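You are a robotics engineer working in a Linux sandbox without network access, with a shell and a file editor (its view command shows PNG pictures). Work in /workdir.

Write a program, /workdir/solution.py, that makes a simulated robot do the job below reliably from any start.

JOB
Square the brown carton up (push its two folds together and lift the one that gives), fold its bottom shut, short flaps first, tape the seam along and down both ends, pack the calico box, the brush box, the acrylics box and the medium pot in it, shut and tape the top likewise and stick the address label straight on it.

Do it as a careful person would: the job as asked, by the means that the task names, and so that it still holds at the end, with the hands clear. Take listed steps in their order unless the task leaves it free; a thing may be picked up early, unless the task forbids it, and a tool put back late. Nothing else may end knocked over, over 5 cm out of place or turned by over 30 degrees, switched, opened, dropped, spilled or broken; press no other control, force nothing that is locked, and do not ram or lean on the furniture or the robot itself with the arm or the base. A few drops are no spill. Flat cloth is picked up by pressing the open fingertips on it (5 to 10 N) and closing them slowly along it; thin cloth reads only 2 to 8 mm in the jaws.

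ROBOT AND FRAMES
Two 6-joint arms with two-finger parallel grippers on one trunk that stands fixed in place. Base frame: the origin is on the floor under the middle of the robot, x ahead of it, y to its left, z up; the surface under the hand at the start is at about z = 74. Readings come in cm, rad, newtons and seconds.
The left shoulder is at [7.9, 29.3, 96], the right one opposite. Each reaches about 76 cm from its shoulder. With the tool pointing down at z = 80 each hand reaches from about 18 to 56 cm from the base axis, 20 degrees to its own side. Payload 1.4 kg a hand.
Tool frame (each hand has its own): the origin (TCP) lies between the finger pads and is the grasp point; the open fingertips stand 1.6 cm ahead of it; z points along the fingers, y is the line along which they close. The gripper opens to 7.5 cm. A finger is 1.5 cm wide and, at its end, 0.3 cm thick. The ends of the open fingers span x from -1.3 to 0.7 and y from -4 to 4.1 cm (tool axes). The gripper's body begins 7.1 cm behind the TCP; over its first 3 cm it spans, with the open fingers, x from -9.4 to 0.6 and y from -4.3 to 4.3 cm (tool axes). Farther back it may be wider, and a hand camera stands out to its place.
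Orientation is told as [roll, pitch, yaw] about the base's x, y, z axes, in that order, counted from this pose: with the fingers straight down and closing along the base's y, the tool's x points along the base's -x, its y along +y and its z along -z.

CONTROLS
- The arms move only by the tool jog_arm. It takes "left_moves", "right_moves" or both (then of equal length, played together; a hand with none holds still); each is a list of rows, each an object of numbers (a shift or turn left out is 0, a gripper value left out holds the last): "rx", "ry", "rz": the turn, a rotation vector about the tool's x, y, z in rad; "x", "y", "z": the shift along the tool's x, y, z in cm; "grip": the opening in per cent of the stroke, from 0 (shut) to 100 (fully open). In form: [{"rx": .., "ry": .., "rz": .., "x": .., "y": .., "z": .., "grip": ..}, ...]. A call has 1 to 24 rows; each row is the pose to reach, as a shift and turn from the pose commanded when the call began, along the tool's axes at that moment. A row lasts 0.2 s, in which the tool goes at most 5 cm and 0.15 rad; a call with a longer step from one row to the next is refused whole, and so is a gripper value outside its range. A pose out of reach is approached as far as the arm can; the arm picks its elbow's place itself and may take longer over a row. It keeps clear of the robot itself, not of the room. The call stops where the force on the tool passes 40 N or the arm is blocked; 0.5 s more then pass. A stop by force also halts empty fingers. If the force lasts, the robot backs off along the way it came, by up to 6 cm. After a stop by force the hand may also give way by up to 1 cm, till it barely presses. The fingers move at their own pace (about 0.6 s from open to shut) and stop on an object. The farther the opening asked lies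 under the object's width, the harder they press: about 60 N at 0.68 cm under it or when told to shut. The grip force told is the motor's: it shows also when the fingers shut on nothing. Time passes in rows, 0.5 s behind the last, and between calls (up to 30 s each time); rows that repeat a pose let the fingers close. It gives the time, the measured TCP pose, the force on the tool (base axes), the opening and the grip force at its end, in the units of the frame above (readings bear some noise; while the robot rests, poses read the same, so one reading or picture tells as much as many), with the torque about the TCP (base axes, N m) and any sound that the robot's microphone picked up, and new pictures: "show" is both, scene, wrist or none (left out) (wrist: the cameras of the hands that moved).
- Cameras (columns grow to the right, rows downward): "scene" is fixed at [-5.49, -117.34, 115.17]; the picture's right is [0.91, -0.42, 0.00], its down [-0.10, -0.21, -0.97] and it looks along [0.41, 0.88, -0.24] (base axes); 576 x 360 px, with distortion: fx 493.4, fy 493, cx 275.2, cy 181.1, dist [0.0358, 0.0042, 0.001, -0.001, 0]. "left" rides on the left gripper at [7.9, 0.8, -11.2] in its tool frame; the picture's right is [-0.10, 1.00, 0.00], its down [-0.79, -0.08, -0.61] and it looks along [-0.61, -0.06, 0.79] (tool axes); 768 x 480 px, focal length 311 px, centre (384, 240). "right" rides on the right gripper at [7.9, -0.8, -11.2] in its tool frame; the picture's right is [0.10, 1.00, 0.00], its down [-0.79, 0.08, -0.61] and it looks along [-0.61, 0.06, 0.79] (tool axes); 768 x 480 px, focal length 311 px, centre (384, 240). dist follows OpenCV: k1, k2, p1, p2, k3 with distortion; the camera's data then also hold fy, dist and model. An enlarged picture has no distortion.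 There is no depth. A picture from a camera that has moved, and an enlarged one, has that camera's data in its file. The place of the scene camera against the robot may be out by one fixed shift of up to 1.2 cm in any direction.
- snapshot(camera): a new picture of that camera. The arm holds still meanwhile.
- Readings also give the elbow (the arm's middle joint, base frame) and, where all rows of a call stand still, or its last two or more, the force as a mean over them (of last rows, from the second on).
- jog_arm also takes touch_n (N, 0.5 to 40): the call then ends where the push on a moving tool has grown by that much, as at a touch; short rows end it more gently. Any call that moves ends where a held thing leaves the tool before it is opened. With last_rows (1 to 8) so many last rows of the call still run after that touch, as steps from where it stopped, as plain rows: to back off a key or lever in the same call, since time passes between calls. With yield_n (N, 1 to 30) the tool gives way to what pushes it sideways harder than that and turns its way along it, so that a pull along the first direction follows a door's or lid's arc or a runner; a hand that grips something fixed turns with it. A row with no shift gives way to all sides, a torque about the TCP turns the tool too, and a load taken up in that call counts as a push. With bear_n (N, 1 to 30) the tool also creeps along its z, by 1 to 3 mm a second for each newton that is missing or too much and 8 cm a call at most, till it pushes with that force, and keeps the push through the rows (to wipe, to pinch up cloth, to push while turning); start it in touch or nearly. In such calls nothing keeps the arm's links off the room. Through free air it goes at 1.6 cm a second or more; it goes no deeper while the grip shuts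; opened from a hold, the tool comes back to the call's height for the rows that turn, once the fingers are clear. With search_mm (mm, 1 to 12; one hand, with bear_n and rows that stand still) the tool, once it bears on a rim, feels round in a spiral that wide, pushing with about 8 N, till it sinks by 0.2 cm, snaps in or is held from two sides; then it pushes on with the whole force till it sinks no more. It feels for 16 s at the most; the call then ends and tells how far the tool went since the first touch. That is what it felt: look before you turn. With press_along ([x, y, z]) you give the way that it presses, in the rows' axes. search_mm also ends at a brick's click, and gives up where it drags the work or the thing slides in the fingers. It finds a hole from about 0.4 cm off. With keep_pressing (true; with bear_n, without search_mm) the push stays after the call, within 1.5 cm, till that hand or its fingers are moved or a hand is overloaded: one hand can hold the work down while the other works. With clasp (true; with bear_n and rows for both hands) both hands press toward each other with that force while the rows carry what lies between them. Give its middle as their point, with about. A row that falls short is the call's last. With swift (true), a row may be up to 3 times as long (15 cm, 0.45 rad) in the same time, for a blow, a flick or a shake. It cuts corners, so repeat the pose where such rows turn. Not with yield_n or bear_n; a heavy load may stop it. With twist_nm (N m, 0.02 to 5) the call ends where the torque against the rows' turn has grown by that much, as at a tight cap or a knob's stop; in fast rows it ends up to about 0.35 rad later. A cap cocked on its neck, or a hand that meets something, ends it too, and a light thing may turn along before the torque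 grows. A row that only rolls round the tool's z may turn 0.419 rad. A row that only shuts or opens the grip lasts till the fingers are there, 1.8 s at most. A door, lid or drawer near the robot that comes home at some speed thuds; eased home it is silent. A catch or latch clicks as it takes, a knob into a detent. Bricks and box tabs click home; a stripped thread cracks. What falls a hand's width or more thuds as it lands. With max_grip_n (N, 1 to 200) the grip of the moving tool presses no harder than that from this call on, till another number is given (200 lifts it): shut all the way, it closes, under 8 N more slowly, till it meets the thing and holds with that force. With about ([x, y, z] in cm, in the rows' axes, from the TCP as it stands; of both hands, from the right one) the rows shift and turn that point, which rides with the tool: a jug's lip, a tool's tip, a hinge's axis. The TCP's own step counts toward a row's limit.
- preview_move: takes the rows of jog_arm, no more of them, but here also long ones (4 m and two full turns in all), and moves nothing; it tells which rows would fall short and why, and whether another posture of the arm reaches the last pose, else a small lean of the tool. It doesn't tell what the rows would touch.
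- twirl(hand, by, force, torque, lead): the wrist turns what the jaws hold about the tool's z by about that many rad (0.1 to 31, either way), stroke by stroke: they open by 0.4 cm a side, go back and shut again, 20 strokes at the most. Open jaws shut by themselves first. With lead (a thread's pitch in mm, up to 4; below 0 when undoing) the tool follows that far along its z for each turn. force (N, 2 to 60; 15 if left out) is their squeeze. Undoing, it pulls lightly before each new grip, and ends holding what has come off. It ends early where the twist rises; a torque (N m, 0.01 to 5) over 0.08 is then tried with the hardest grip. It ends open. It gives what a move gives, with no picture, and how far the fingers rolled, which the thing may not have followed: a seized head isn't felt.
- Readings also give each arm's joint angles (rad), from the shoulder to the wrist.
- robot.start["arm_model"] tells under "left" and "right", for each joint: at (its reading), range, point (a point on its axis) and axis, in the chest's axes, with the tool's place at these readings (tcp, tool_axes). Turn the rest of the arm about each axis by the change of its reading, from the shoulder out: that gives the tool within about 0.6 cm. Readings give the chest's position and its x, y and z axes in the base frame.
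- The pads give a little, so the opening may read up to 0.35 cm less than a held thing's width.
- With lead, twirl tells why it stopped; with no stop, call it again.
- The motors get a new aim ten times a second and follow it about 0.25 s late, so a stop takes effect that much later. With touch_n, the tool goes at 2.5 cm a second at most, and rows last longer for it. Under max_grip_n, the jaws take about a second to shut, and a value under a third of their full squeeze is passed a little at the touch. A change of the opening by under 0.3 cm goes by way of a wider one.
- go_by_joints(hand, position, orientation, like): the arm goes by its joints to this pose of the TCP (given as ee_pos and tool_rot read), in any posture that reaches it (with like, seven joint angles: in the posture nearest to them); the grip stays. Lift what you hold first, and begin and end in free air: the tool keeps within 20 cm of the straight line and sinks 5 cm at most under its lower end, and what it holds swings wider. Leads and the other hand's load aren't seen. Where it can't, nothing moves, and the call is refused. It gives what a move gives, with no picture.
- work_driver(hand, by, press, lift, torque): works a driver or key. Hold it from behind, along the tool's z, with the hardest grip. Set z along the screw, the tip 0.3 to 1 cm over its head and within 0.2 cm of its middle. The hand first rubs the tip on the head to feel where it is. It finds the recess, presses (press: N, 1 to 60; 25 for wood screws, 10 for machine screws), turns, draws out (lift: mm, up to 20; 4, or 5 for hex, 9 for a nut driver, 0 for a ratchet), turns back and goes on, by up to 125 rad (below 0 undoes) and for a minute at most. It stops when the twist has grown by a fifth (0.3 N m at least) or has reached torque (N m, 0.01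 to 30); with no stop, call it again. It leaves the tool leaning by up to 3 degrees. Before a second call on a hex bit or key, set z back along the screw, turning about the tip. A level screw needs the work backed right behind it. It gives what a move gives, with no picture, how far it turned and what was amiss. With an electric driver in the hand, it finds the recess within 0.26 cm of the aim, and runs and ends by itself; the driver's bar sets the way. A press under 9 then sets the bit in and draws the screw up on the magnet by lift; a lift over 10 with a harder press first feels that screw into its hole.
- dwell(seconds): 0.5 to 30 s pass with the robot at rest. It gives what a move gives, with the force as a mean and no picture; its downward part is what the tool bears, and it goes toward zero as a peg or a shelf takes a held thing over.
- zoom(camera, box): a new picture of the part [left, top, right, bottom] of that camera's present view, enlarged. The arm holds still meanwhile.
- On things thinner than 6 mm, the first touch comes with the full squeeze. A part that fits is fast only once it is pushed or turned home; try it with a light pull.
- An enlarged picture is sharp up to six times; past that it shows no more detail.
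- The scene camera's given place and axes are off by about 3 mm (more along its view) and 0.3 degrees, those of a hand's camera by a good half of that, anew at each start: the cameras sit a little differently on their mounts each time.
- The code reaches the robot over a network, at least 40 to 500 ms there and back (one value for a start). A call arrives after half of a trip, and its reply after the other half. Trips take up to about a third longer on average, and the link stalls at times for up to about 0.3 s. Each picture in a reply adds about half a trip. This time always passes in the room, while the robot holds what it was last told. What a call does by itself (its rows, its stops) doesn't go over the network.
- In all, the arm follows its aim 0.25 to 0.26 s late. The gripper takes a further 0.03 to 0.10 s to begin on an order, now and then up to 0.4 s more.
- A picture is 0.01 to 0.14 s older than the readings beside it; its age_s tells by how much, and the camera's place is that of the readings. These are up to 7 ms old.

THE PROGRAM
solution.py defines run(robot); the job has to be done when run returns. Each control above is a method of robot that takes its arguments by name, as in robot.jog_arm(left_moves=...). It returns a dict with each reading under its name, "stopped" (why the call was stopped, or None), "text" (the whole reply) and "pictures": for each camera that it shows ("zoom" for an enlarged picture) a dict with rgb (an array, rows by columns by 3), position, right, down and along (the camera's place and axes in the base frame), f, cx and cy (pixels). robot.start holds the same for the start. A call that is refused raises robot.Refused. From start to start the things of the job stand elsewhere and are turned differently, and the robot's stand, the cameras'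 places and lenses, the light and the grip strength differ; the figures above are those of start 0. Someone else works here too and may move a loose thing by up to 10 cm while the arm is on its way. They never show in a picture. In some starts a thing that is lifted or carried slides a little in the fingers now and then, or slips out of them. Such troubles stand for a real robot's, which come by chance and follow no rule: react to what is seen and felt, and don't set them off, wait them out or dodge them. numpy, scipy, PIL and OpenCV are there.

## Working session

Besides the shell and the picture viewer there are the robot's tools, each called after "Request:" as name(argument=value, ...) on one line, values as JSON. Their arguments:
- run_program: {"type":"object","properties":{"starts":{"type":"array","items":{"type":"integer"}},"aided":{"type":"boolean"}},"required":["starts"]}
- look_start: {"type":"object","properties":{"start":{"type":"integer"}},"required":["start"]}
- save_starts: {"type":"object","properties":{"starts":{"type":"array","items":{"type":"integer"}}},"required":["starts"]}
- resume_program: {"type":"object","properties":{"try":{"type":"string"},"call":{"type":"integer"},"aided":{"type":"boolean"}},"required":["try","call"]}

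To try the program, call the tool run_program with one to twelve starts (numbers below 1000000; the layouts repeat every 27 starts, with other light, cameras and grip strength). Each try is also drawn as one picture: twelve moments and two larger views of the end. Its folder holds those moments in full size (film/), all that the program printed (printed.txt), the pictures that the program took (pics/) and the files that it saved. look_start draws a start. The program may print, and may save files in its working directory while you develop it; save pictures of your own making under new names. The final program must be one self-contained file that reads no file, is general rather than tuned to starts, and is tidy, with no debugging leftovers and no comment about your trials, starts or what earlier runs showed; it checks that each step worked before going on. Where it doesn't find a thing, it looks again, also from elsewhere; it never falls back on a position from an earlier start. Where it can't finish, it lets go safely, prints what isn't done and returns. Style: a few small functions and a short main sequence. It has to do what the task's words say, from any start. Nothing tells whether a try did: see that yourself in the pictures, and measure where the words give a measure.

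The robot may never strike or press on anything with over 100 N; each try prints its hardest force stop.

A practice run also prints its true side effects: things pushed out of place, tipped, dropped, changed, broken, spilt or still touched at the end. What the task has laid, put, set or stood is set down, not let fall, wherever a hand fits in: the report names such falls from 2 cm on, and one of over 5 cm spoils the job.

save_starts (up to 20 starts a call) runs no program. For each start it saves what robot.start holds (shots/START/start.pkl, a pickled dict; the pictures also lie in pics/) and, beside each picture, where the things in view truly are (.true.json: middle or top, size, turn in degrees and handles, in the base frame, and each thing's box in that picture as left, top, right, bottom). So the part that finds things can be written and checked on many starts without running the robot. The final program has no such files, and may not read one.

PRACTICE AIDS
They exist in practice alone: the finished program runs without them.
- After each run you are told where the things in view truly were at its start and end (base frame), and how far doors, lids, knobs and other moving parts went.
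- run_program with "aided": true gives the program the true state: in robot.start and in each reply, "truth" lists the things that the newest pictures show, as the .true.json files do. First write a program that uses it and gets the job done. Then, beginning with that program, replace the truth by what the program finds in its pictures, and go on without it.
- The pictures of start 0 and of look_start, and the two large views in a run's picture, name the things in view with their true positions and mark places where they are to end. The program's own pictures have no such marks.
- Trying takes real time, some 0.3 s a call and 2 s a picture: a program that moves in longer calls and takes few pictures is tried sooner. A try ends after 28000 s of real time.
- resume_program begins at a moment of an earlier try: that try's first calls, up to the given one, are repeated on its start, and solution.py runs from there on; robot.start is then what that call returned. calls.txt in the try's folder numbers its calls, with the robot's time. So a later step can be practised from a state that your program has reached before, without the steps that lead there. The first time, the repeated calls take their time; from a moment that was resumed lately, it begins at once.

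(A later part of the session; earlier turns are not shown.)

```bash
cd /workdir && cat src/h_close.py
```

```text
# ---------------------------------------------------------------- folding and taping

def on_flap(side, angle, up, along=0.0, out=0.35):
    """A point by a flap, from the middle of the carton's mouth."""
    hinge = shift(7.5) if side % 2 else shift(11, 0, -0.4)
    return apply(turn('z', 90 * side) @ hinge @ turn('y', -angle), [out, along, up])


def edge_at(point, bearing, dip, back=0.0):
    """The fingers' straight edge on a point, so far back from their tips."""
    return hand_at(point, toward(bearing, dip), -UP, EDGE - back * UP)


def astride(carton, side, angle, x=-7.7, up=4.8, dip=18):
    """The jaws on both faces of a long flap."""
    sign = 2 - side
    return carton.mouth @ shift(y=7.5 * sign) @ turn('x', sign * angle) @ edge_at([x, sign * 0.17, up], 0, dip)


def against(carton, side, angle):
    """The push that folds a flap to an angle; on a long flap it also pins the carton down in the end."""
    force = np.clip((angle - min(carton.flaps[side], 60)) / 5, 0, 4.3) + side % 2 * np.interp(angle, [60, 90], [0, 4.5])
    return force * toward(carton.values[2] + 90 * side + 180, min(angle, 90))


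def right_tips(carton, point, dip=63, camera_side=175):
    """The right fingertips at a point by the carton's mouth, the hand leaning across it."""
    return carton.mouth @ hand_at(point, toward(153 - dip, dip), toward(camera_side, 0), EDGE)


def on_far_flap(carton, angle, dip=63):
    lever = np.interp(angle, [0, 30, 60, 90], [5.8, 6.4, 6.3, 5.3])   # a short one lets the soft wrist slide off
    return right_tips(carton, on_flap(FAR, angle, lever, dip / 17.5, 0.5), dip), against(carton, FAR, angle)


def on_right_flap(carton, angle, out=0.5):
    lever = np.interp(angle, [60, 90], [6.2, 4.9])
    return right_tips(carton, on_flap(RIGHT, angle, lever, 5.5, out), 82, 207), against(carton, RIGHT, angle)


def crease_far_flap(bench):
    """Bend the far short flap in with the right hand, while two left fingers back the carton and keep it square."""
    rig, carton, rest = bench.rig, bench.carton, bench.carton.flaps[FAR]
    back = carton.mouth @ hand_at([-11.35, 2.5, -1], toward(0, 30), -UP)
    bench.travel(back @ shift(z=-3), on_far_flap(carton, rest - 22)[0], jaws=(7.5, 0))
    rig.settle(*HANDS, tries=1)
    rig.move(back, on_far_flap(carton, rest)[0], speed=6, hold=0)
    way = [on_far_flap(carton, angle) for angle in np.linspace(rest, 112, 12)[1:]]
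    rig.move(rig.left.bracing(way, 0.9), way, speed=5, hold=3); say('far','l','r')
    require(rig.right.lag < 2.5, 'the far flap is not folded')
    rig.move([(back @ shift(z=-3), FREE)] * 2, lift_off(rig.right, 6), hold=0)
    carton.flaps[FAR] = 60


def fold_short_flaps(bench):
    """Fold the near flap with the left jaws astride the right long one, the right hand backing; then the far flap."""
    rig, carton = bench.rig, bench.carton
    way = [(carton.mouth @ shift(*on_flap(NEAR, angle, 4.8, 4, 0.6)) @ turn('x', -carton.flaps[RIGHT] / 2)
            @ edge_at([0, -3.25, 0], angle / 10 - 4, 30), against(carton, NEAR, angle))
           for angle in (-25, *range(-5, 96, 10))]
    bench.travel(way[0][0], right_tips(carton, [13.3, -3, -1.5], 75, 190), jaws=(6.5, 0))
    rig.move(way[1], right_tips(carton, [11.5, -3, -1.5], 75, 190), speed=6); say('back','l','r')
    rig.move(way[2:], rig.right.bracing(way[2:], 0.9), speed=6); say('near','l','r')
    require(rig.left.lag < 2.5, 'the near flap is not folded')
    bench.visit(rig.right, on_far_flap(carton, 45, 82)[0], 0)
    rig.move(right=[on_far_flap(carton, angle, 82) for angle in (60, 75, 95)], speed=8); say('both','l','r')


def roll_right_flap(bench):
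    """Roll the left hand over the finger that holds the near flap, so that the other one bends the right flap in."""
    rig, carton = bench.rig, bench.carton

    def fork(roll, width, tip=(-6.8, -5.7, 0.2), dip=24, press=4.5):
        """Upright, the inner fingertip has to keep out of the gap beside the near flap."""
        return carton.mouth @ shift(*tip) @ turn('x', -roll) @ edge_at([0, -width / 2, 0], 0, dip), -press * UP
    rig.move(fork(12, 5.7), speed=7, grips=dict(left=5.7), hold=0); say('fork','l')
    rig.move([fork(*step) for step in np.linspace((16, 5.3), (64, 0.7), 10)], speed=7, grips=dict(left=[5.3, 0.7])); say(f'roll {rig.left.width}','l','r')
    rig.move([fork(64, 2.5, press=1), fork(57, 5, (-6.6, -3.6, 2), 0, 0)], speed=7, grips=dict(left=[1.5, 5]), hold=0); say('tip','l')
    rig.move([fork(30, 5, tip, 14, 0) for tip in ((-7.7, -2.3, 2.7), (-14, -2.3, 2.7), (-14, -2.3, 9))], speed=9, hold=0); say('off','l')
    rig.move(right=lift_off(rig.right, 7), speed=10); say('free')
    carton.flaps[[FAR, NEAR, RIGHT]] = 82, 82, 24


def crease_long_flap(bench, side, press):
    """Bend the long flap in the left jaws so far that it stays half shut, and let go of it."""
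    rig, carton = bench.rig, bench.carton
    rig.move([(astride(carton, side, angle), -press * UP) for angle in np.linspace(carton.flaps[side], 78, 14)], speed=8); say('77','l','r')
    rig.move([(astride(carton, side, angle), FREE) for angle in range(70, 39, -5)], speed=8)
    rig.grip(left=4.5); say('open','l')
    rig.move([astride(carton, side, 40, -14), shift(z=6) @ astride(carton, side, 10, -14)], hold=0); say('off','l')
    carton.flaps[side] = 40


def crease_right_flap(bench):
    """Take the right long flap high up, draw the carton back to its stand by it, and crease it."""
    carton = bench.carton
    require(short_flaps_in(carton), 'the right flap does not stay over the short ones')
    pinch_flap(bench, astride(carton, RIGHT, carton.flaps[RIGHT]))
    carton.values[:3] = bench.stand
    crease_long_flap(bench, RIGHT, 4.5)


def short_flaps_in(carton):
    return np.all(carton.flaps[[FAR, NEAR, RIGHT]] > [65, 65, 17])


def held_shut(bench, arm, flaps):
    """Check that a hand's fingertips rest on the right long flap, and that this lies level."""
    bench.carton.flaps[:] = flaps
    bench.locate(bench.carton, looks=2)
    tip = apply(inv(bench.carton.mouth) @ arm.pose, EDGE); print('   tip',_v(tip))
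    require(np.all(np.abs(tip - [0, -3.2, 0.35]) < [10, 3.7, 1]), 'the flaps are not held shut')


def fold_long_flaps(bench):
    """Hold the carton by its left long flap and press the right one shut; then crease the left one."""
    rig, carton, flaps = bench.rig, bench.carton, bench.carton.flaps
    require(flaps[RIGHT] > 27, 'the right flap springs open again')
    pinch_flap(bench, astride(carton, LEFT, flaps[LEFT]))
    rig.move((astride(carton, LEFT, flaps[LEFT]), -5 * UP), hold=0)
    bench.visit(rig.right, on_right_flap(carton, flaps[RIGHT], 2.2)[0], 0)
    way = [on_right_flap(carton, angle) for angle in np.linspace(flaps[RIGHT], 92, 6)[1:]]
    rig.move(rig.left.bracing(way), way, speed=6); say('first','l','r')
    crease_long_flap(bench, LEFT, 2.5)
    held_shut(bench, rig.right, (90, 40, 90, 90))


def bar_long_flaps(bench):
    """Press the left long flap shut with the left fingers laid across both, and take the right hand off."""
    rig, K = bench.rig, bench.carton.mouth

    def bar(angle, press=0, above=0):
        bearing = np.interp(angle, [35, 80], [-50, -72])
        return K @ edge_at(on_flap(LEFT, angle, 7.5) + above * UP, bearing, 8, 2.4), -press * UP
    bench.travel(bar(33, 0, 3)[0], jaws=(1, None))
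    rig.move([bar(33, 0, 1), bar(45)] + [bar(a, 5 + 3 * (a > 70)) for a in range(50, 91, 10)], speed=6); say('90','l','r')
    rig.move(right=lift_off(rig.right, 4))
    held_shut(bench, rig.left, 90)


def swivel_needed(bench, place):
    """By how much the tape gun has to be turned at a place for the right hand to reach its handle."""
    gun = bench.gun
    for by in sorted(range(-72, 73, 8), key=abs):
        if bench.holds(gun, on_table(*gun.swivelled(place, by)), [bench.rig.right], gun.styles()):
            return by + 15 * np.sign(by)
    raise Unfinished('the tape gun is out of reach')


def swivel_gun(bench, by):
    """Turn the tape gun where it lies, with the fingertips at the end of its handle."""
    rig, gun, side = bench.rig, bench.gun, np.sign(by)

    def peg(share, off, z):
        point = apply(on_table(*gun.swivelled(gun.values, share * by)), [-13, side * off - 1.7, z])
        outward = heading(point - rig.right.base)
        return hand_at(point, toward(outward, 48), toward(outward - 90 * side, 0))
    bench.visit(rig.right, peg(0, 4.8, 7), 0)
    rig.move(right=[peg(0, 4.8, 3), *(peg(s, 2, 3) for s in np.linspace(0, 1, 5)), peg(1, 4.8, 3), peg(1, 4.8, 7)], speed=7)
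    gun.values = gun.swivelled(gun.values, by)
    bench.locate(gun)


def ready_gun(bench):
    """Lay the tape gun so that the right hand can take it the way that it tapes; gives that grasp."""
    gun, arm = bench.gun, bench.rig.right
    grasp, kept = gun.grasp(180, 0, 20), [space((-12, 21), (-20, 8), bench.stand)] + bench.others(gun)
    if arm.ik(bench.locate(gun) @ grasp)[1] < -0.03:
        if by := swivel_needed(bench, gun.values):
            swivel_gun(bench, by)
        places = bench.places(gun, (58, -50, 48), range(-12, 25, 6), kept)
        require(carry(bench, gun, (place for place in places if reaches(arm, on_table(*place) @ grasp))),
                'the tape gun cannot be laid ready')
    return grasp


def take_gun(bench):
    """Take the tape gun for taping, and see how it sits in the hand."""
    gun, arm = bench.gun, bench.rig.right
    for _ in range(3):
        grasp = ready_gun(bench)
        with contextlib.suppress(Unfinished):
            take(bench, gun, arm, grasp)
            gun.find([bench.rig.look('right')], 2)
            return arm.hold(gun, inv(gun.pose) @ arm.pose)
    raise Unfinished('the tape gun cannot be taken')


def put_gun_back(bench):
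    gun, place = bench.gun, bench.gun_place
    if np.any(np.greater(gap(bench.locate(gun), on_table(*place)), (2.5, 12))):
        by = swivel_needed(bench, place)
        carry(bench, gun, bench.places(gun, gun.swivelled(place, by), (0, -8, 8), bench.others(gun), 0.5))
        if by:
            swivel_gun(bench, wrap(place[2] - gun.values[2]))
    require(np.all(np.less(gap(gun.pose, on_table(*place)), (4, 22))), 'the tape gun is not back in its place')


class Roller:
    """Leads the roller of the held tape gun: x runs along the seam, z is the height over it."""

    def __init__(self, bench):
        self.rig, self.arm, self.grasp = bench.rig, bench.rig.right, bench.rig.right.grasp
        self.K = bench.carton.mouth @ shift(z=0.35)
        self.arm.tip, self.aside = apply(inv(self.grasp), Gun.ROLLER), 0.0

    @property
    def place(self):
        return apply(inv(self.K) @ self.arm.pose, self.arm.tip)[::2]

    def keep_to_seam(self):
        """Make up for the arm's sideways lag, short of what a gun that has sagged in the fingers adds."""
        y = apply(inv(self.K) @ self.arm.pose, self.arm.tip)[1]
        self.aside = np.clip(self.aside - 0.5 * (y + 0.45), -0.8, 0.8)

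    def stage(self, x, z, tilt, push_x=0.0, push_z=0.0):
        away = np.interp(x, [-12.3, -10.5], [8, 0])   # from the left elbow
        T = self.K @ shift(x, self.aside, z) @ turn('x', 90 + away) @ turn('z', tilt - 90) @ shift(*-Gun.ROLLER)
        return T @ self.grasp, self.K[:3, :3] @ [push_x, 0, push_z]

    def roll(self, *steps, braced=False, speed=3, hold=0):
        """Take the roller through steps; a bracing left hand pushes back."""
        way = [self.stage(*step) for step in steps]
        self.rig.move(self.rig.left.bracing(way) if braced else None, way, speed=speed, hold=hold); say(_v(steps[-1]),'r')
        self.keep_to_seam()
        return self.place

    def roll_to(self, x, z, tilt, push_x=0.0, push_z=0.0, **options):
        """Bring the roller to a place, making up for the soft arm's lag."""
        aim, pressed = np.array([x, z], float), np.abs([push_x, push_z]) > 1
        for _ in range(4):
            lag = (x, z) - self.roll((*aim, tilt, push_x, push_z), hold=1, **options)
            require(np.abs(lag * pressed).max() < 2, 'the tape gun ran off the carton')
            if np.abs(lag * ~pressed).max() < 0.5:
                break
            aim += 0.6 * lag * ~pressed
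        return self.place

    def up_far_end(self):
        self.roll((17, -5, 10), (14.5, -5, 8), speed=10)
        self.roll((12.6, -5, 5))
        wall = self.roll_to(12.7, -5, 5, -5, braced=True)[0]
        self.roll_to(wall, -0.8, 5, -5, braced=True)
        self.roll((wall, -0.8, 5), (wall, 2.4, 2), braced=True)
        self.K = self.K @ shift(wall - 12.65)

    def along_seam(self):
        self.roll_to(9.6, 2.3, 0)
        x, top = self.roll((9.7, 1, 0), hold=2)
        top = self.roll((x, top, 0, -0.3, -7), hold=2)[1]
        top = self.roll_to(5.7, top, 10, -0.5, -7)[1]
        self.rig.move(lift_off(self.rig.left, 4) + [self.K @ edge_at([0, 9, 3], -68, 33)])
        for x, tilt in ((-2, 25), (-7.5, 38), (-9.6, 42)):
            top = self.roll_to(x, top, tilt, -0.8, -7.5, speed=4)[1]
        return top

    def brace(self):
        """Pin the carton with the left hand against the roller's push, as hard as the arm allows."""
        T = self.K @ edge_at([1, 4.5, 0], -62, 37)
        self.rig.move([shift(z=2) @ T, T, (T, -8 * UP)], speed=8, hold=0)
        for press in (11.5, 10.5, 9.5, 8.5):
            self.rig.move((T, self.K[:3, :3] @ [-0.24 * press, 0, -press]), speed=8); say('brace','l')
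            if not self.rig.reply['stopped']:
                break

    def down_near_end(self, top):
        self.roll((*self.place, 42), (-11.5, top + 0.3, 45), (-13.5, top, 47))
        self.brace()
        self.roll_to(-13.8, -1.4, 47)
        wall = self.roll((-12.3, -1.4, 47), hold=2)[0]
        wall = self.roll_to(wall, -1.4, 47, 6)[0]
        self.roll_to(wall, -5.6, 47, 6); shot('down',self.K[:3,3],18)
        self.roll((wall, -5.3, 47, 2), (wall - 0.4, -5.3, 28, 2), (wall - 2.4, -5, 28), speed=4)


def run_tape(bench):
    """Roll the tape up the far end, along the seam and down the near end, and cut it there."""
    rig, arm, roller = bench.rig, bench.rig.right, Roller(bench)
    rig.move(right=lift_off(arm, 6), speed=10)
    clear = arm.posture(shift(z=15) @ arm.fk(arm.goal)) * [1, 1, 1, 1, 1, 0] - [0.2, 0, 0, 0, 0, 0]
    rig.swing(right=clear, hold=0)
    rig.swing(right=roller.stage(24, 4, 10)[0], hold=0)
    with contextlib.suppress(Unfinished):
        roller.up_far_end()
        roller.down_near_end(roller.along_seam())
    x, z = roller.place
    rig.move(lift_off(rig.left, 5), [(arm.pose, FREE), roller.stage(1.08 * x, 6, 20 - 0.7 * x)], speed=10)
    bench.travel(PARK['left'])
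    roller.roll((16, 6, 25), (24, 4, 10), speed=18)
    rig.swing(right=clear, hold=0)
    rig.swing(right=shift(z=6) @ bench.gun.pose @ roller.grasp, over=19.5, hold=0)
    require(arm.load, 'the tape gun slipped out of the fingers')


def taped(bench):
    """Look at the seam and at both ends; tells whether all marks on them are under tape."""
    rig, carton = bench.rig, bench.carton
    bench.locate(carton)
    K, above = carton.mouth, bench.view
    far, near = (bench.look_at(arm, apply(K, [x, 0, -3]), distance, 40, carton.values[2] + bearing)
                 for arm, x, distance, bearing in ((rig.right, 17, 28, 115), (rig.left, -11, 35, -8)))
    seam = [max(tape_contrast(view, K, x) for view in (above, near)) for x in np.linspace(-9.8, 9.4, 12)]
    shaded, lit = ([tape_contrast(view, K, x, z) for z in (-1.7, -3.2, -4.7)] for view, x in ((far, 11.35), (near, -11.35)))
    print('tape',_v(np.array(seam+shaded+lit)*100,0)); far.info = near.info = 'carton', carton.values.copy(), carton.stance, True; keep('end',far); keep('endl',near)
    return min(seam + lit) > 0.15 and min(shaded) > 0.05 or G.get('dry')


def close_carton(bench, stance):
    """Stand the carton with an open end up, fold that shut and tape it."""
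    carton = bench.carton
    stand_carton(bench, stance)
    ready_gun(bench); checkpoint(f'stand{stance}')
    if carton.flaps[FAR] < 50:
        crease_far_flap(bench)
    if not short_flaps_in(carton):
        fold_short_flaps(bench)
        roll_right_flap(bench)
        bench.locate(carton, carton.forms()[2:3])
    if carton.flaps[RIGHT] < 34:
        crease_right_flap(bench)
        bench.locate(carton)
    if carton.flaps[LEFT] < 70:
        fold_long_flaps(bench)
    bar_long_flaps(bench); checkpoint(f'fold{stance}')
    take_gun(bench)
    run_tape(bench)
    put_down(bench, bench.rig.right, bench.gun.values)
    require(taped(bench), 'the tape does not cover the seam and both ends')
```

```bash
cd /workdir && cat src/i_pack.py src/j_main.py src/z_dev.py; cat exp/common.py; cat go ms
```

```text
# ---------------------------------------------------------------- packing and labelling

def packing_style(bench, thing, T, y):
    """How the right hand can grasp a thing at a pose so that both fit into the carton, or None."""
    styles = {(bearing, along, lean, side): abs(lean) / 20 for bearing, along, lean, side in thing.styles()
              if -20 <= lean <= 10 and abs(0.19 * lean + along) < 2 - thing.size[0] / 35 * (along != 0) and side * y >= 0}
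    return next((style for cost, _, style in bench.holds(thing, T, [bench.rig.right], styles) if cost < 2.5), None)


def lower_in(bench, lean, y, z):
    """Set the held thing down in the carton, so far from its middle and so high."""
    rig, carton, arm, thing = bench.rig, bench.carton, bench.rig.right, bench.rig.right.load

    def inside(y, z):
        return carton.pose @ shift(0, y, z) @ thing.grasp(0, -0.19 * lean, lean, 2.6 * y)
    rig.swing(right=inside(0, 19.5), over=19.5)
    bench.locate(carton); print('inhand',thing.name[:3],lean,inhand(thing))
    rig.move(right=inside(0, 18.5), speed=6)
    rig.settle('right', tries=1)
    rig.move(right=[inside(0, 7.5), inside(y, 7), inside(y, z - 0.2)], speed=9); say('in','r')
    require(arm.pose[2, 3] < inside(y, 9.4 - thing.size[2])[2, 3], f'the {thing.name} does not go in')
    let_go(rig, arm, 1)
    bench.things.remove(thing)
    rig.move(right=[inside(0, 10), inside(0, 18)]); say('out'); shot('out',cams='r')


def seen_inside(bench, thing):
    """Whether a thing's colour shows in the open carton."""
    view = bench.look_at(bench.rig.right, bench.carton.pose[:3, 3], 38, 90, bench.carton.values[2])
    return chart([view], thing.colours, bench.carton.pose @ shift(-10, -7, 4), (20, 14), 1)[0].sum() > 5


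def bring_near(bench, thing, y):
    """Lay a thing where the right hand can take it; other goods make way if they have to."""
    wish = np.r_[apply(on_table(*bench.stand), [-20, 7, 0])[:2], 30]
    others = [other for other in bench.others(thing) if other in bench.goods]
    others.sort(key=lambda other: -np.linalg.norm(other.values[:2] - wish[:2]))
    while not carry(bench, thing, (
            place for place in bench.places(thing, wish, range(-180, 180, 20), bench.others(thing), 2, reach=12)
            if all(packing_style(bench, thing, shift(d, d) @ on_table(*place), y) for d in (0.6, -0.6)))):
        require(others, f'the {thing.name} cannot be brought near')
        set_aside(bench, others.pop(), [relay(bench)])


def pack(bench, thing, y, z):
    """Put a thing in the carton with the right hand."""
    if not packing_style(bench, thing, bench.locate(thing), y):
        bring_near(bench, thing, y)
    style = packing_style(bench, thing, thing.pose, y); print('style',thing.name[:3],style and _v(style),thing.values)
    require(style, f'the {thing.name} is out of reach')
    take(bench, thing, bench.rig.right, thing.grasp(*style))
    lower_in(bench, style[2], y, z)


def pack_goods(bench):
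    """Pack the goods in two stacks: the brush box on the calico box, the pot on the acrylics box."""
    for thing, y, z in zip(bench.goods, (-3.7, -3.7, 3.2, 3.2), (0.75, 4.35, 0.75, 4.15)):
        if thing in bench.things and thing.lost and seen_inside(bench, thing):
            bench.things.remove(thing)
        if thing in bench.things:
            stand_carton(bench, UPRIGHT)
            pack(bench, thing, y, z)
    bench.locate(bench.carton)


def peeling_way(bench):
    """The hand's way to the label's free end and off its feeder, as straight and as level as reach and room allow.

    Also gives the hand's pose in the frame of a label that it is about to lay down."""
    B = bench.label.pose @ shift(-3.6, 0, 7.45)
    for dip, bearing, side in sorted(lattice(range(15, 44, 4), range(-60, 1, 10), (90, -90)),
                                     key=lambda option: option @ [1, -0.5, -0.1]):
        grasp, laying = (hand_at(FREE, toward(bearing, d), toward(bearing + side, 0)) for d in (dip, max(33 + bearing / 1.8, 4)))
        way = [B @ shift(*step) @ grasp for step in (-4 * toward(bearing, 5), FREE, (-3, 0, 1), (-5, 0, 4), (-6, 0, 9))]
        if all(bench.rig.left.ik(T)[1] > 0.02 and bench.clearance(apply(T, hull(3)), bench.label) > 1.2 for T in way[:4]):
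            return way, laying
    raise Unfinished('the label is out of reach')


def peel_label(bench):
    """Pinch the label's free end and draw it off its feeder; gives the hand's pose for laying it down."""
    rig = bench.rig
    bench.locate(bench.label)
    way, laying = peeling_way(bench)
    bench.visit(rig.left, way[0], 3)
    rig.settle('left')
    rig.move(way[1], speed=4, hold=2)
    rig.grip(10, left=0); say(f'pinch {rig.left.width} {_v(way[1][:3,2]@bench.label.pose[:3,:3],2)}','l'); shot('pinch',cams='l')
    require(rig.left.width < 0.25, 'the fingers do not shut on the label')
    rig.move(way[2:], speed=4); shot('peeled',cams='l')
    return laying


def lay_label(bench, laying):
    """Lay the label on the left long flap, far end first, and dab it down."""
    rig, K = bench.rig, bench.carton.mouth @ shift(-2, 4, 0.35)

    def held(x, z):
        return K @ shift(x, 0, z) @ laying

    def dab(x, z, press=0):
        return K @ hand_at([x, 0, z], toward(120, 50), -UP), -press * UP
    rig.swing(held(-1.4, 5.8), dab(8, 4)[0], over=K[2, 3] - TABLE + 8, grips=dict(right=0))
    rig.settle(*HANDS); shot('hover',K[:3,3],14,cams='r')
    rig.move([held(-1.6, 4.7), held(-2.5, 3), held(-2.9, 2), held(-3, 1)], speed=3); shot('low',K[:3,3],14)
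    rig.move(right=[dab(3, 2), dab(3, 0.3), dab(3, 0.3, 6)], speed=6)
    rig.move(held(-3, 1.6), grips=dict(left=1.6), hold=2)
    rig.move([held(-3, 1.6) @ shift(z=-back) for back in (2.5, 7)], speed=4)
    for x in (0, -3, 3):
        rig.move(right=[(rig.right.fk(rig.right.goal), FREE), shift(z=1.5) @ rig.right.fk(rig.right.goal),
                        dab(x, 1.8), dab(x, 0.3), dab(x, 0.3, 7)], speed=8, hold=2)
    rig.move(right=[dab(3, 0.3), dab(3, 4)])


def label_skew(bench):
    """By how many degrees the label lies askew on the carton's top; None if it is not there."""
    C, bearing = bench.locate(bench.carton), bench.carton.values[2]
    label = Thing('stuck label', ['white'], [block((-4.5, 4.5), (-3, 3), (10.25, 10.35))],
                  values=(*apply(C, [-1.5, 4, 0])[:2], bearing))
    found = label.find([bench.view], 5) and np.all(np.abs(inv(C) @ label.pose)[:2, 3] < (8, 6))
    print('label',found,_v((inv(C)@label.pose)[:2,3]),round(wrap(label.values[2]-bench.carton.values[2],180),1))
    return abs(wrap(label.values[2] - bearing, 180)) if found else None


def stick_label(bench):
    if (skew := label_skew(bench)) is None:
        lay_label(bench, peel_label(bench))
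        skew = label_skew(bench)
    require(skew is not None, 'the label is not on the carton')
    require(skew < 8, 'the label is askew')


# ---------------------------------------------------------------- the job

JOB = {'make room': make_room,
       'square the carton up': square_up,
       'fold and tape its bottom': lambda bench: close_carton(bench, BOTTOM_UP),
       'turn it over': lambda bench: stand_carton(bench, UPRIGHT),
       'pack the goods': pack_goods,
       'fold and tape its top': lambda bench: close_carton(bench, UPRIGHT),
       'stick the label on': stick_label}


def persevere(bench, step):
    """Do a step; after a mishap, free the hands, look again and go on. Tells whether it got done."""
    for attempt in range(6):
        try:
            if attempt:
                bench.locate(bench.carton, bench.carton.forms(), looks=2)
            step(bench)
            return True
        except Unfinished as mishap:
            print(f'Mishap: {mishap}.'); note_mishap()
            free_hands(bench)
    return False


def run(robot):
    undone = list(JOB)
    try:
        bench = Bench(Rig(robot))
        while undone and persevere(bench, JOB[undone[0]]):
            undone.pop(0)
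        if not persevere(bench, put_gun_back):
            undone.append('put the tape gun back')
        bench.travel(**PARK)
    except (Unfinished, robot.Refused) as trouble:
        print(f'Stopped: {trouble}.')
    print(f'Not done: {", ".join(undone)}.' if undone else 'The carton is packed, taped and labelled.')


# ================================================================ DEV HARNESS
import pickle, os, traceback, time
np.set_printoptions(precision=1, suppress=True, linewidth=220)
_out = None
def print(*a):
    global _out
    if _out is None: _out = open('out.txt', 'a')
    _out.write(' '.join(str(x) for x in a) + '\n'); _out.flush()
class Rec:
    def __init__(s, robot, n=0):
        s.__dict__.update(r=robot, n=n, start=robot.start, Refused=robot.Refused, truth={}, t=robot.start.get('time', 0), log=[], fresh=set())
        s.note(robot.start)
    def note(s, r):
        s.fresh = set()
        for t in r.get('truth', []):
            k = t['name'].replace('brown carton ', ''); s.truth[k] = t; s.fresh.add(k)
        s.t = r.get('time', s.t)
    def __getattr__(s, k):
        if k.startswith('__'): raise AttributeError(k)
        def call(**kw):
            s.n += 1
            r = getattr(s.r, k)(**kw); s.note(r)
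            s.log.append((s.n, k, {a: b for a, b in r.items() if a not in ('pictures', 'text')}))
            extra = [l for l in r.get('text', '').split('\n') if not l.startswith(('time', 'left_', 'right_', 'chest', 'left joints', 'right joints', 'stops so')) and 'it has an f' not in l and l]
            extra = [re.sub('; the commanded.*|, approached as far as the arm can| .the readings are.*|the arm w(as|ould) ', '', l) for l in extra if not l.startswith('stopped in') or 'left the tool' not in l]
            if extra and k != 'snapshot': print(f'   [{s.n}] !!', ' / '.join(extra)[:200])
            return r
        return call
G = {}
def _v(a, k=1): return ','.join(f'{x:.{k}f}' for x in a).replace('-0.0', '0').replace('0.', '.') if np.abs(a).max() < 10 else ','.join(f'{x:.{k}f}' for x in a)
def state():
    R = G['rec']; T = R.truth; b = G['S'].get('bench'); o = ''
    f = lambda k: f"{T[k]['now']:.0f}" if k in R.fresh else '?'
    if not T or not b: return o
    tv = true_values(b.carton)
    if tv is not None: o += f"C{_v(apply(inv(b.carton.pose), [*tv[:2], 0])[:2])} y{wrap(tv[2] - b.carton.values[2]):.0f} "
    if 'brown carton' in R.fresh: o += f"t{T['brown carton']['tilt']} "
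    o += 'W' + f('left wall' if 'left wall' in R.fresh else 'right wall')
    e = {1: 'bottom', 3: 'top'}.get(b.carton.stance)
    if e: o += ' F ' + ' '.join(f(f'{k} {e} flap') for k in (('right', 'back', 'left', 'front') if e != 'top' else ('right', 'front', 'left', 'back')))
    return o
def say(tag, *hands):
    R = G['rec']; rig = G['rig']; o = f'[{R.n}] {tag}'
    for h in hands:
        a = rig.arms[{'l': 'left', 'r': 'right'}.get(h, h)]; g = a.fk(a.goal)
        b = G['S'].get('bench'); C = b.carton.pose[:3, :3] if b else np.eye(3)
        o += f" {h[0]} d{_v((apply(a.pose, a.tip) - apply(g, a.tip)) @ C)} F{_v(a.felt() @ C, 0)}"
    st = state(); a, _, b = st.partition('W'); print(o, '|', a.replace(' t90 ', '').replace(' t0 ', ''), 'W' + b if b != G.get('lastW') else ''); G['lastW'] = b
def shot(tag, at=None, r=22, cams=()):
    R = G['rec']
    if at is not None:
        v = G['scene']; u = v.project(at); s = r * v.K[0, 0] / np.linalg.norm(np.array(at) - v.T[:3, 3]); s = min(s, 287)
        x, y = np.clip(u[0], s, 576 - s), np.clip(u[1], s / 1.6, 360 - s / 1.6)
        p = R.zoom(camera='scene', box=[float(b) for b in (x - s, y - s / 1.6, x + s, y + s / 1.6)])['pictures']['zoom']
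        keep(tag + '_s', View(p))
    for c in cams: keep(tag + '_' + c[0], G['rig'].look({'l': 'left', 'r': 'right', 's': 'scene'}.get(c, c)))
def keep(tag, view):
    R = G['rec']; os.makedirs('v', exist_ok=True)
    cv2.imwrite(f'v/{R.n:03d}_{tag}.jpg', view.rgb[:, :, ::-1], [1, 95])
    d = dict(view.__dict__); d['arm'] = None; d['hand'] = view.arm.hand if view.arm else None; d['truth'] = {k: R.truth[k] for k in R.fresh}
    d['poses'] = {h: a.pose for h, a in G['rig'].arms.items()}; d['joints'] = {h: a.joints for h, a in G['rig'].arms.items()}; d['widths'] = {h: a.width for h, a in G['rig'].arms.items()}
    d['rgb'] = cv2.imencode('.png', view.rgb)[1]; d['free'] = cv2.imencode('.png', view.free)[1]
    d = {k: v for k, v in d.items() if not k.startswith('_')}
    pickle.dump(d, open(f'v/{R.n:03d}_{tag}.pkl', 'wb'))
class _P(pickle.Pickler):
    def persistent_id(s, o):
        if o is G['rig']: return 'rig'
        if isinstance(o, type) and globals().get(o.__name__) is o and o.__module__ == Thing.__module__: return o.__name__
class _U(pickle.Unpickler):
    def persistent_load(s, k): return G.get('rig') if k == 'rig' else globals()[k]
def checkpoint(name):
    import io
    R = G['rec']; rig = G['rig']; b = io.BytesIO(); _P(b).dump(G['S'])
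    if any(a.load for a in rig.arms.values()) or os.path.exists(f'ck_{name}.pkl'): return
    pickle.dump(dict(n=R.n, arms={h: a.__dict__ for h, a in rig.arms.items()}, S=b.getvalue(), truth=R.truth, start=G['start'], name=name), open(f'ck_{name}.pkl', 'wb'))
    print(f'== checkpoint {name} at call {R.n}, {R.t:.0f} s, real {time.time()-G["t0"]:.0f}')
def true_values(th):
    R = G['rec']; T = R.truth; k = {'stuck label': 'address label', 'tape gun': 'red tape gun', 'carton': 'brown carton'}.get(th.name, th.name)
    if th.name != 'carton':
        if k not in R.fresh: return None
        return np.r_[T[k]['centre'][:2], th.values[2] + wrap(T[k]['yaw'] + 90 * ('label' in k) - th.values[2], th.symmetry)]
    if 'right wall' not in R.fresh or 'left wall' not in R.fresh:
        if 'brown carton' in R.fresh and th.stance % 2:
            yaw = th.values[2] + wrap(T['brown carton']['yaw'] - th.values[2], 180)
            return np.r_[np.array(T['brown carton']['centre'][:2]) + 7.68 * (2 - th.stance) * toward(yaw + 90, 0)[:2], yaw, 90]
    for a, b in (('left wall', 'right wall'),):
        if a in R.fresh and b in R.fresh:
            p, q = np.array(T[a]['centre']), np.array(T[b]['centre'])
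            return np.r_[(p + q)[:2] / 2, heading(q - p), T[a]['now']]
def _hook(cls):
    f = cls.find
    def find(th, views, reach, *a):
        k = dict(flaps=getattr(th, 'stance', 0) % 2)
        if G.get('dry') and len(views) < 8: return True
        t = time.process_time(); ok = f(th, views, reach, *a); tv = true_values(th)
        if len(views) < 8: views[-1].info = th.name, th.values.copy(), getattr(th, 'stance', ''), ok; keep('f' + th.name[:3], views[-1])
        if len(views) < 8 or not ok: print(f"[{G['rec'].n}] find {th.name[:6]} {'' if ok else 'FAILED'} s{G['support']:.2f} {_v(th.values[:4])} {_v(th.values[4:8], 0) if k.get('flaps') else ''}", '' if tv is None else f'err {_v(th.values[:len(tv)] - tv)}', state().split('W')[-1] if k.get('flaps') else '')
        return ok
    cls.find = find
_hook(Thing); _hook(Carton)
def _accept(th, fits, f=Thing.accept): G['support'] = max(s for v, s in fits); return f(th, fits)
Thing.accept = _accept
def _survey(rig, f=survey):
    V = f(rig)
    for i, v in enumerate(V): keep(f'sv{i:02d}', v)
    return V
survey = _survey
def _check(arm, f=Arm.check_load):
    if not G.get('dry'): f(arm)
Arm.check_load = _check
class Abort(Exception): pass
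def note_mishap():
    import sys
    e = sys.exc_info()[1]; print(f"   at [{G['rec'].n}]", '>'.join(f.name for f in traceback.extract_tb(e.__traceback__)[1:] if f.name not in ('<lambda>', 'require', 'run_joints', 'play')))
    shot('mishap', [45, -15, 80], 40); G['mis'] = G.get('mis', 0) + 1
    if G['mis'] > G.get('patience', 4) or G.get('dry'): raise Abort()
def run(robot):
    import io, glob
    G['t0'] = time.time(); cv2.setNumThreads(1); ck = None
    if RESUME:
        cks = [pickle.load(open(f, 'rb')) for f in glob.glob(RESUME)]
        ck = min(cks, key=lambda c: sum(np.abs(c['arms'][h]['motors'] - np.delete(robot.start[h + '_joint angles'], 2)).sum() for h in HANDS) + abs(c['start']['pictures']['scene']['f'] - robot.start.get('pictures', {}).get('scene', c['start']['pictures']['scene'])['f']))
    G['rec'] = R = Rec(robot, ck['n'] if ck else 0)
    G['start'] = R.start = ck['start'] if ck else robot.start
    G['rig'] = rig = Rig(R); G['scene'] = View(R.start['pictures']['scene']); G['S'] = {}
    if ck:
        for h, d in ck['arms'].items(): rig.arms[h].__dict__.update(d)
        R.truth = {**ck['truth'], **R.truth}; G['S'] = _U(io.BytesIO(ck['S'])).load(); G['from'] = ck['name']
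    try:
        experiment(rig, G['S'])
    except Exception as e:
        print('EXC', repr(e), ' > '.join(f'{f.name}:{f.lineno}' for f in traceback.extract_tb(e.__traceback__)[1:]))
    print(f'end {R.n} calls {R.t:.0f} s real {time.time()-G["t0"]:.0f} cpu {time.process_time():.0f}')
    pickle.dump(R.log, open('log.pkl', 'wb'))
def TR(k): return G['rec'].truth[k]
def flat_frame():
    # origin: on the table under the front wall's middle; x away from the robot, y to the left
    t=TR('front bottom flap'); c=np.array(TR('brown carton')['centre']); p=np.array(TR('back wall')['pivot'])
    y=unit((c-p)*[1,1,0]); return pose([c[0],c[1],74],np.c_[np.cross(y,[0,0,1]),y,[0,0,1]])
def tipF(arm,F,own=TIP): return apply(inv(F)@arm.pose,own).round(2).tolist()
def cam_at(arm,eye,target):
    best=None
    for a in range(0,360,20):
        z=unit(np.subtract(target,eye)); x=unit(np.cross(z,[np.cos(np.radians(a)),np.sin(np.radians(a)),0]))
        T=pose(eye,np.c_[x,np.cross(z,x),z])@turn('x',-24)@inv(arm.camera); q,room=arm.ik(T)
        low=apply(T,[[0,4,1.6],[0,-4,1.6],[-9.4,5,-7],[-9.4,-5,-7]])
        if low[:,2].min()<82: room-=5
        if best is None or room>best[0]: best=room,T
    print('room',best[0]); return best[1]
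def zoomw(tag,arm,at,s=112):
    v=View(G['start']['pictures'][arm.hand],arm); u=v.project(at); u=np.clip(u,[s,s/1.6],[768-s,480-s/1.6])
    p=G['rec'].zoom(camera=arm.hand,box=[float(b) for b in (u[0]-s,u[1]-s/1.6,u[0]+s,u[1]+s/1.6)])['pictures']['zoom']; keep(tag,View(p,arm))
def spit(c,psi): return shift(*c)@turn('z',psi)@turn('y',90)   # z along the axis, x down
def truthK(end='bottom'):
    T=G['rec'].truth; R=G['rec']
    p={k:np.array(T[f'{k} {end} flap']['pivot']) for k in('left','right','front','back')}; stale=[k for k in p if f'{k} {end} flap' not in R.fresh]
    if stale: print('stale',stale)
    c=(p['left']+p['right'])/2; h=wrap(heading(p['right']-p['left'])+45,180)-45; print('C',c,round(h)); return shift(*c[:2],74)@turn('z',h)
dirn=lambda h,p:(turn('z',h)@turn('y',p))[:3,0]
def onflap(a,r,o): s,c=np.sin(np.radians(a)),np.cos(np.radians(a)); return -r*s+o*c, r*c+o*s
ROLLER=np.array([14.15,-5.05,2.75])
def gunC(x,z,th,y=0): return shift(x,y,z)@turn('y',-th)@pose([0,0,0],np.array([[0,0,-1],[1,0,0],[0,-1,0]]).T)@shift(*-ROLLER)
def gun_truth(): t=TR('red tape gun'); return shift(*t['centre'][:2],74)@turn('z',t['yaw'])
def others():
    R=G['rec']
    for k in R.fresh:
        if 'tape' in k: print('   ',k,{a:b for a,b in R.truth[k].items() if a not in('name','box')})
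def roller(C,held):
    R=G['rig'].right; T=inv(C)@R.pose@held; p=apply(T,ROLLER); x=T[:3,0]; z=T[:3,2]
    return f'roller {p} th {np.degrees(np.arctan2(x[0],-x[2])):.0f} axis yaw {np.degrees(np.arcsin(z[0])):.0f} tilt {np.degrees(np.arcsin(z[2])):.0f} felt {R.felt()@C[:3,:3]}'
def inhand(th,h='right'):
    R=G['rec']
    if th.name not in R.fresh: return '?'
    t=R.truth[th.name]; return _v(apply(inv(G['rig'].arms[h].pose),t['centre']))+f" tilt {t['tilt']}"
def rest_of_close(bench):
    take_gun(bench); run_tape(bench); put_down(bench, bench.rig.right, bench.gun.values); require(taped(bench), 'tape')
def steps(rig,S,upto='end'):
    names=['cal','room','square','bottom','over','pack','top','label','back','end']; F=[None,*JOB.values(),put_gun_back,lambda b:b.travel(**PARK)]
    at=G.get('from')
    if at is None: S['bench']=Bench(rig); checkpoint('cal'); at='cal'
    b=S['bench']
    if 'stand' in b.__dict__: b.site=b.__dict__.pop('stand')
    if at in('fold1','fold3'):
        i=names.index({'fold1':'bottom','fold3':'top'}[at]); todo=[rest_of_close]; F[i]=lambda b,f=F[i]:(todo.pop() if todo else f)(b)
    at={'stand1':'square','fold1':'square','stand3':'pack','fold3':'pack'}.get(at,at)
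    for i in range(names.index(at)+1,names.index(upto)+1):
        if not persevere(b,F[i]): return print('GAVE UP',names[i])
        checkpoint(names[i])
#!/bin/bash
# usage: ./go upto [checkpoint [nodry]]
cd /workdir; echo "def experiment(rig,S): steps(rig,S,'$1')" > exp/go.py; shift; ./mk exp/go.py "$@"
#!/bin/bash
# ./ms run : mishaps of each start of a run
cd /workdir; for d in runs/${1}_start*; do echo "## $d"; grep -E "Mishap|  at \[|EXC|GAVE|^label|^tape|^strip|FAILED|^end|!!" $d/out.txt | grep -v 'heard: [rs]' | sed -E 's/ hand out of reach: row [0-9]+ .row [0-9]+://; s/ and [0-9.]+ rad.//; s/ .hand on something outside.//' | awk '{k=$0; gsub(/[0-9.]/,"",k); if(k==p&&k~/!!/){n++}else{if(n)print "   (+"n")"; n=0; print}; p=k}' | cut -c1-${2:-130}; done
```

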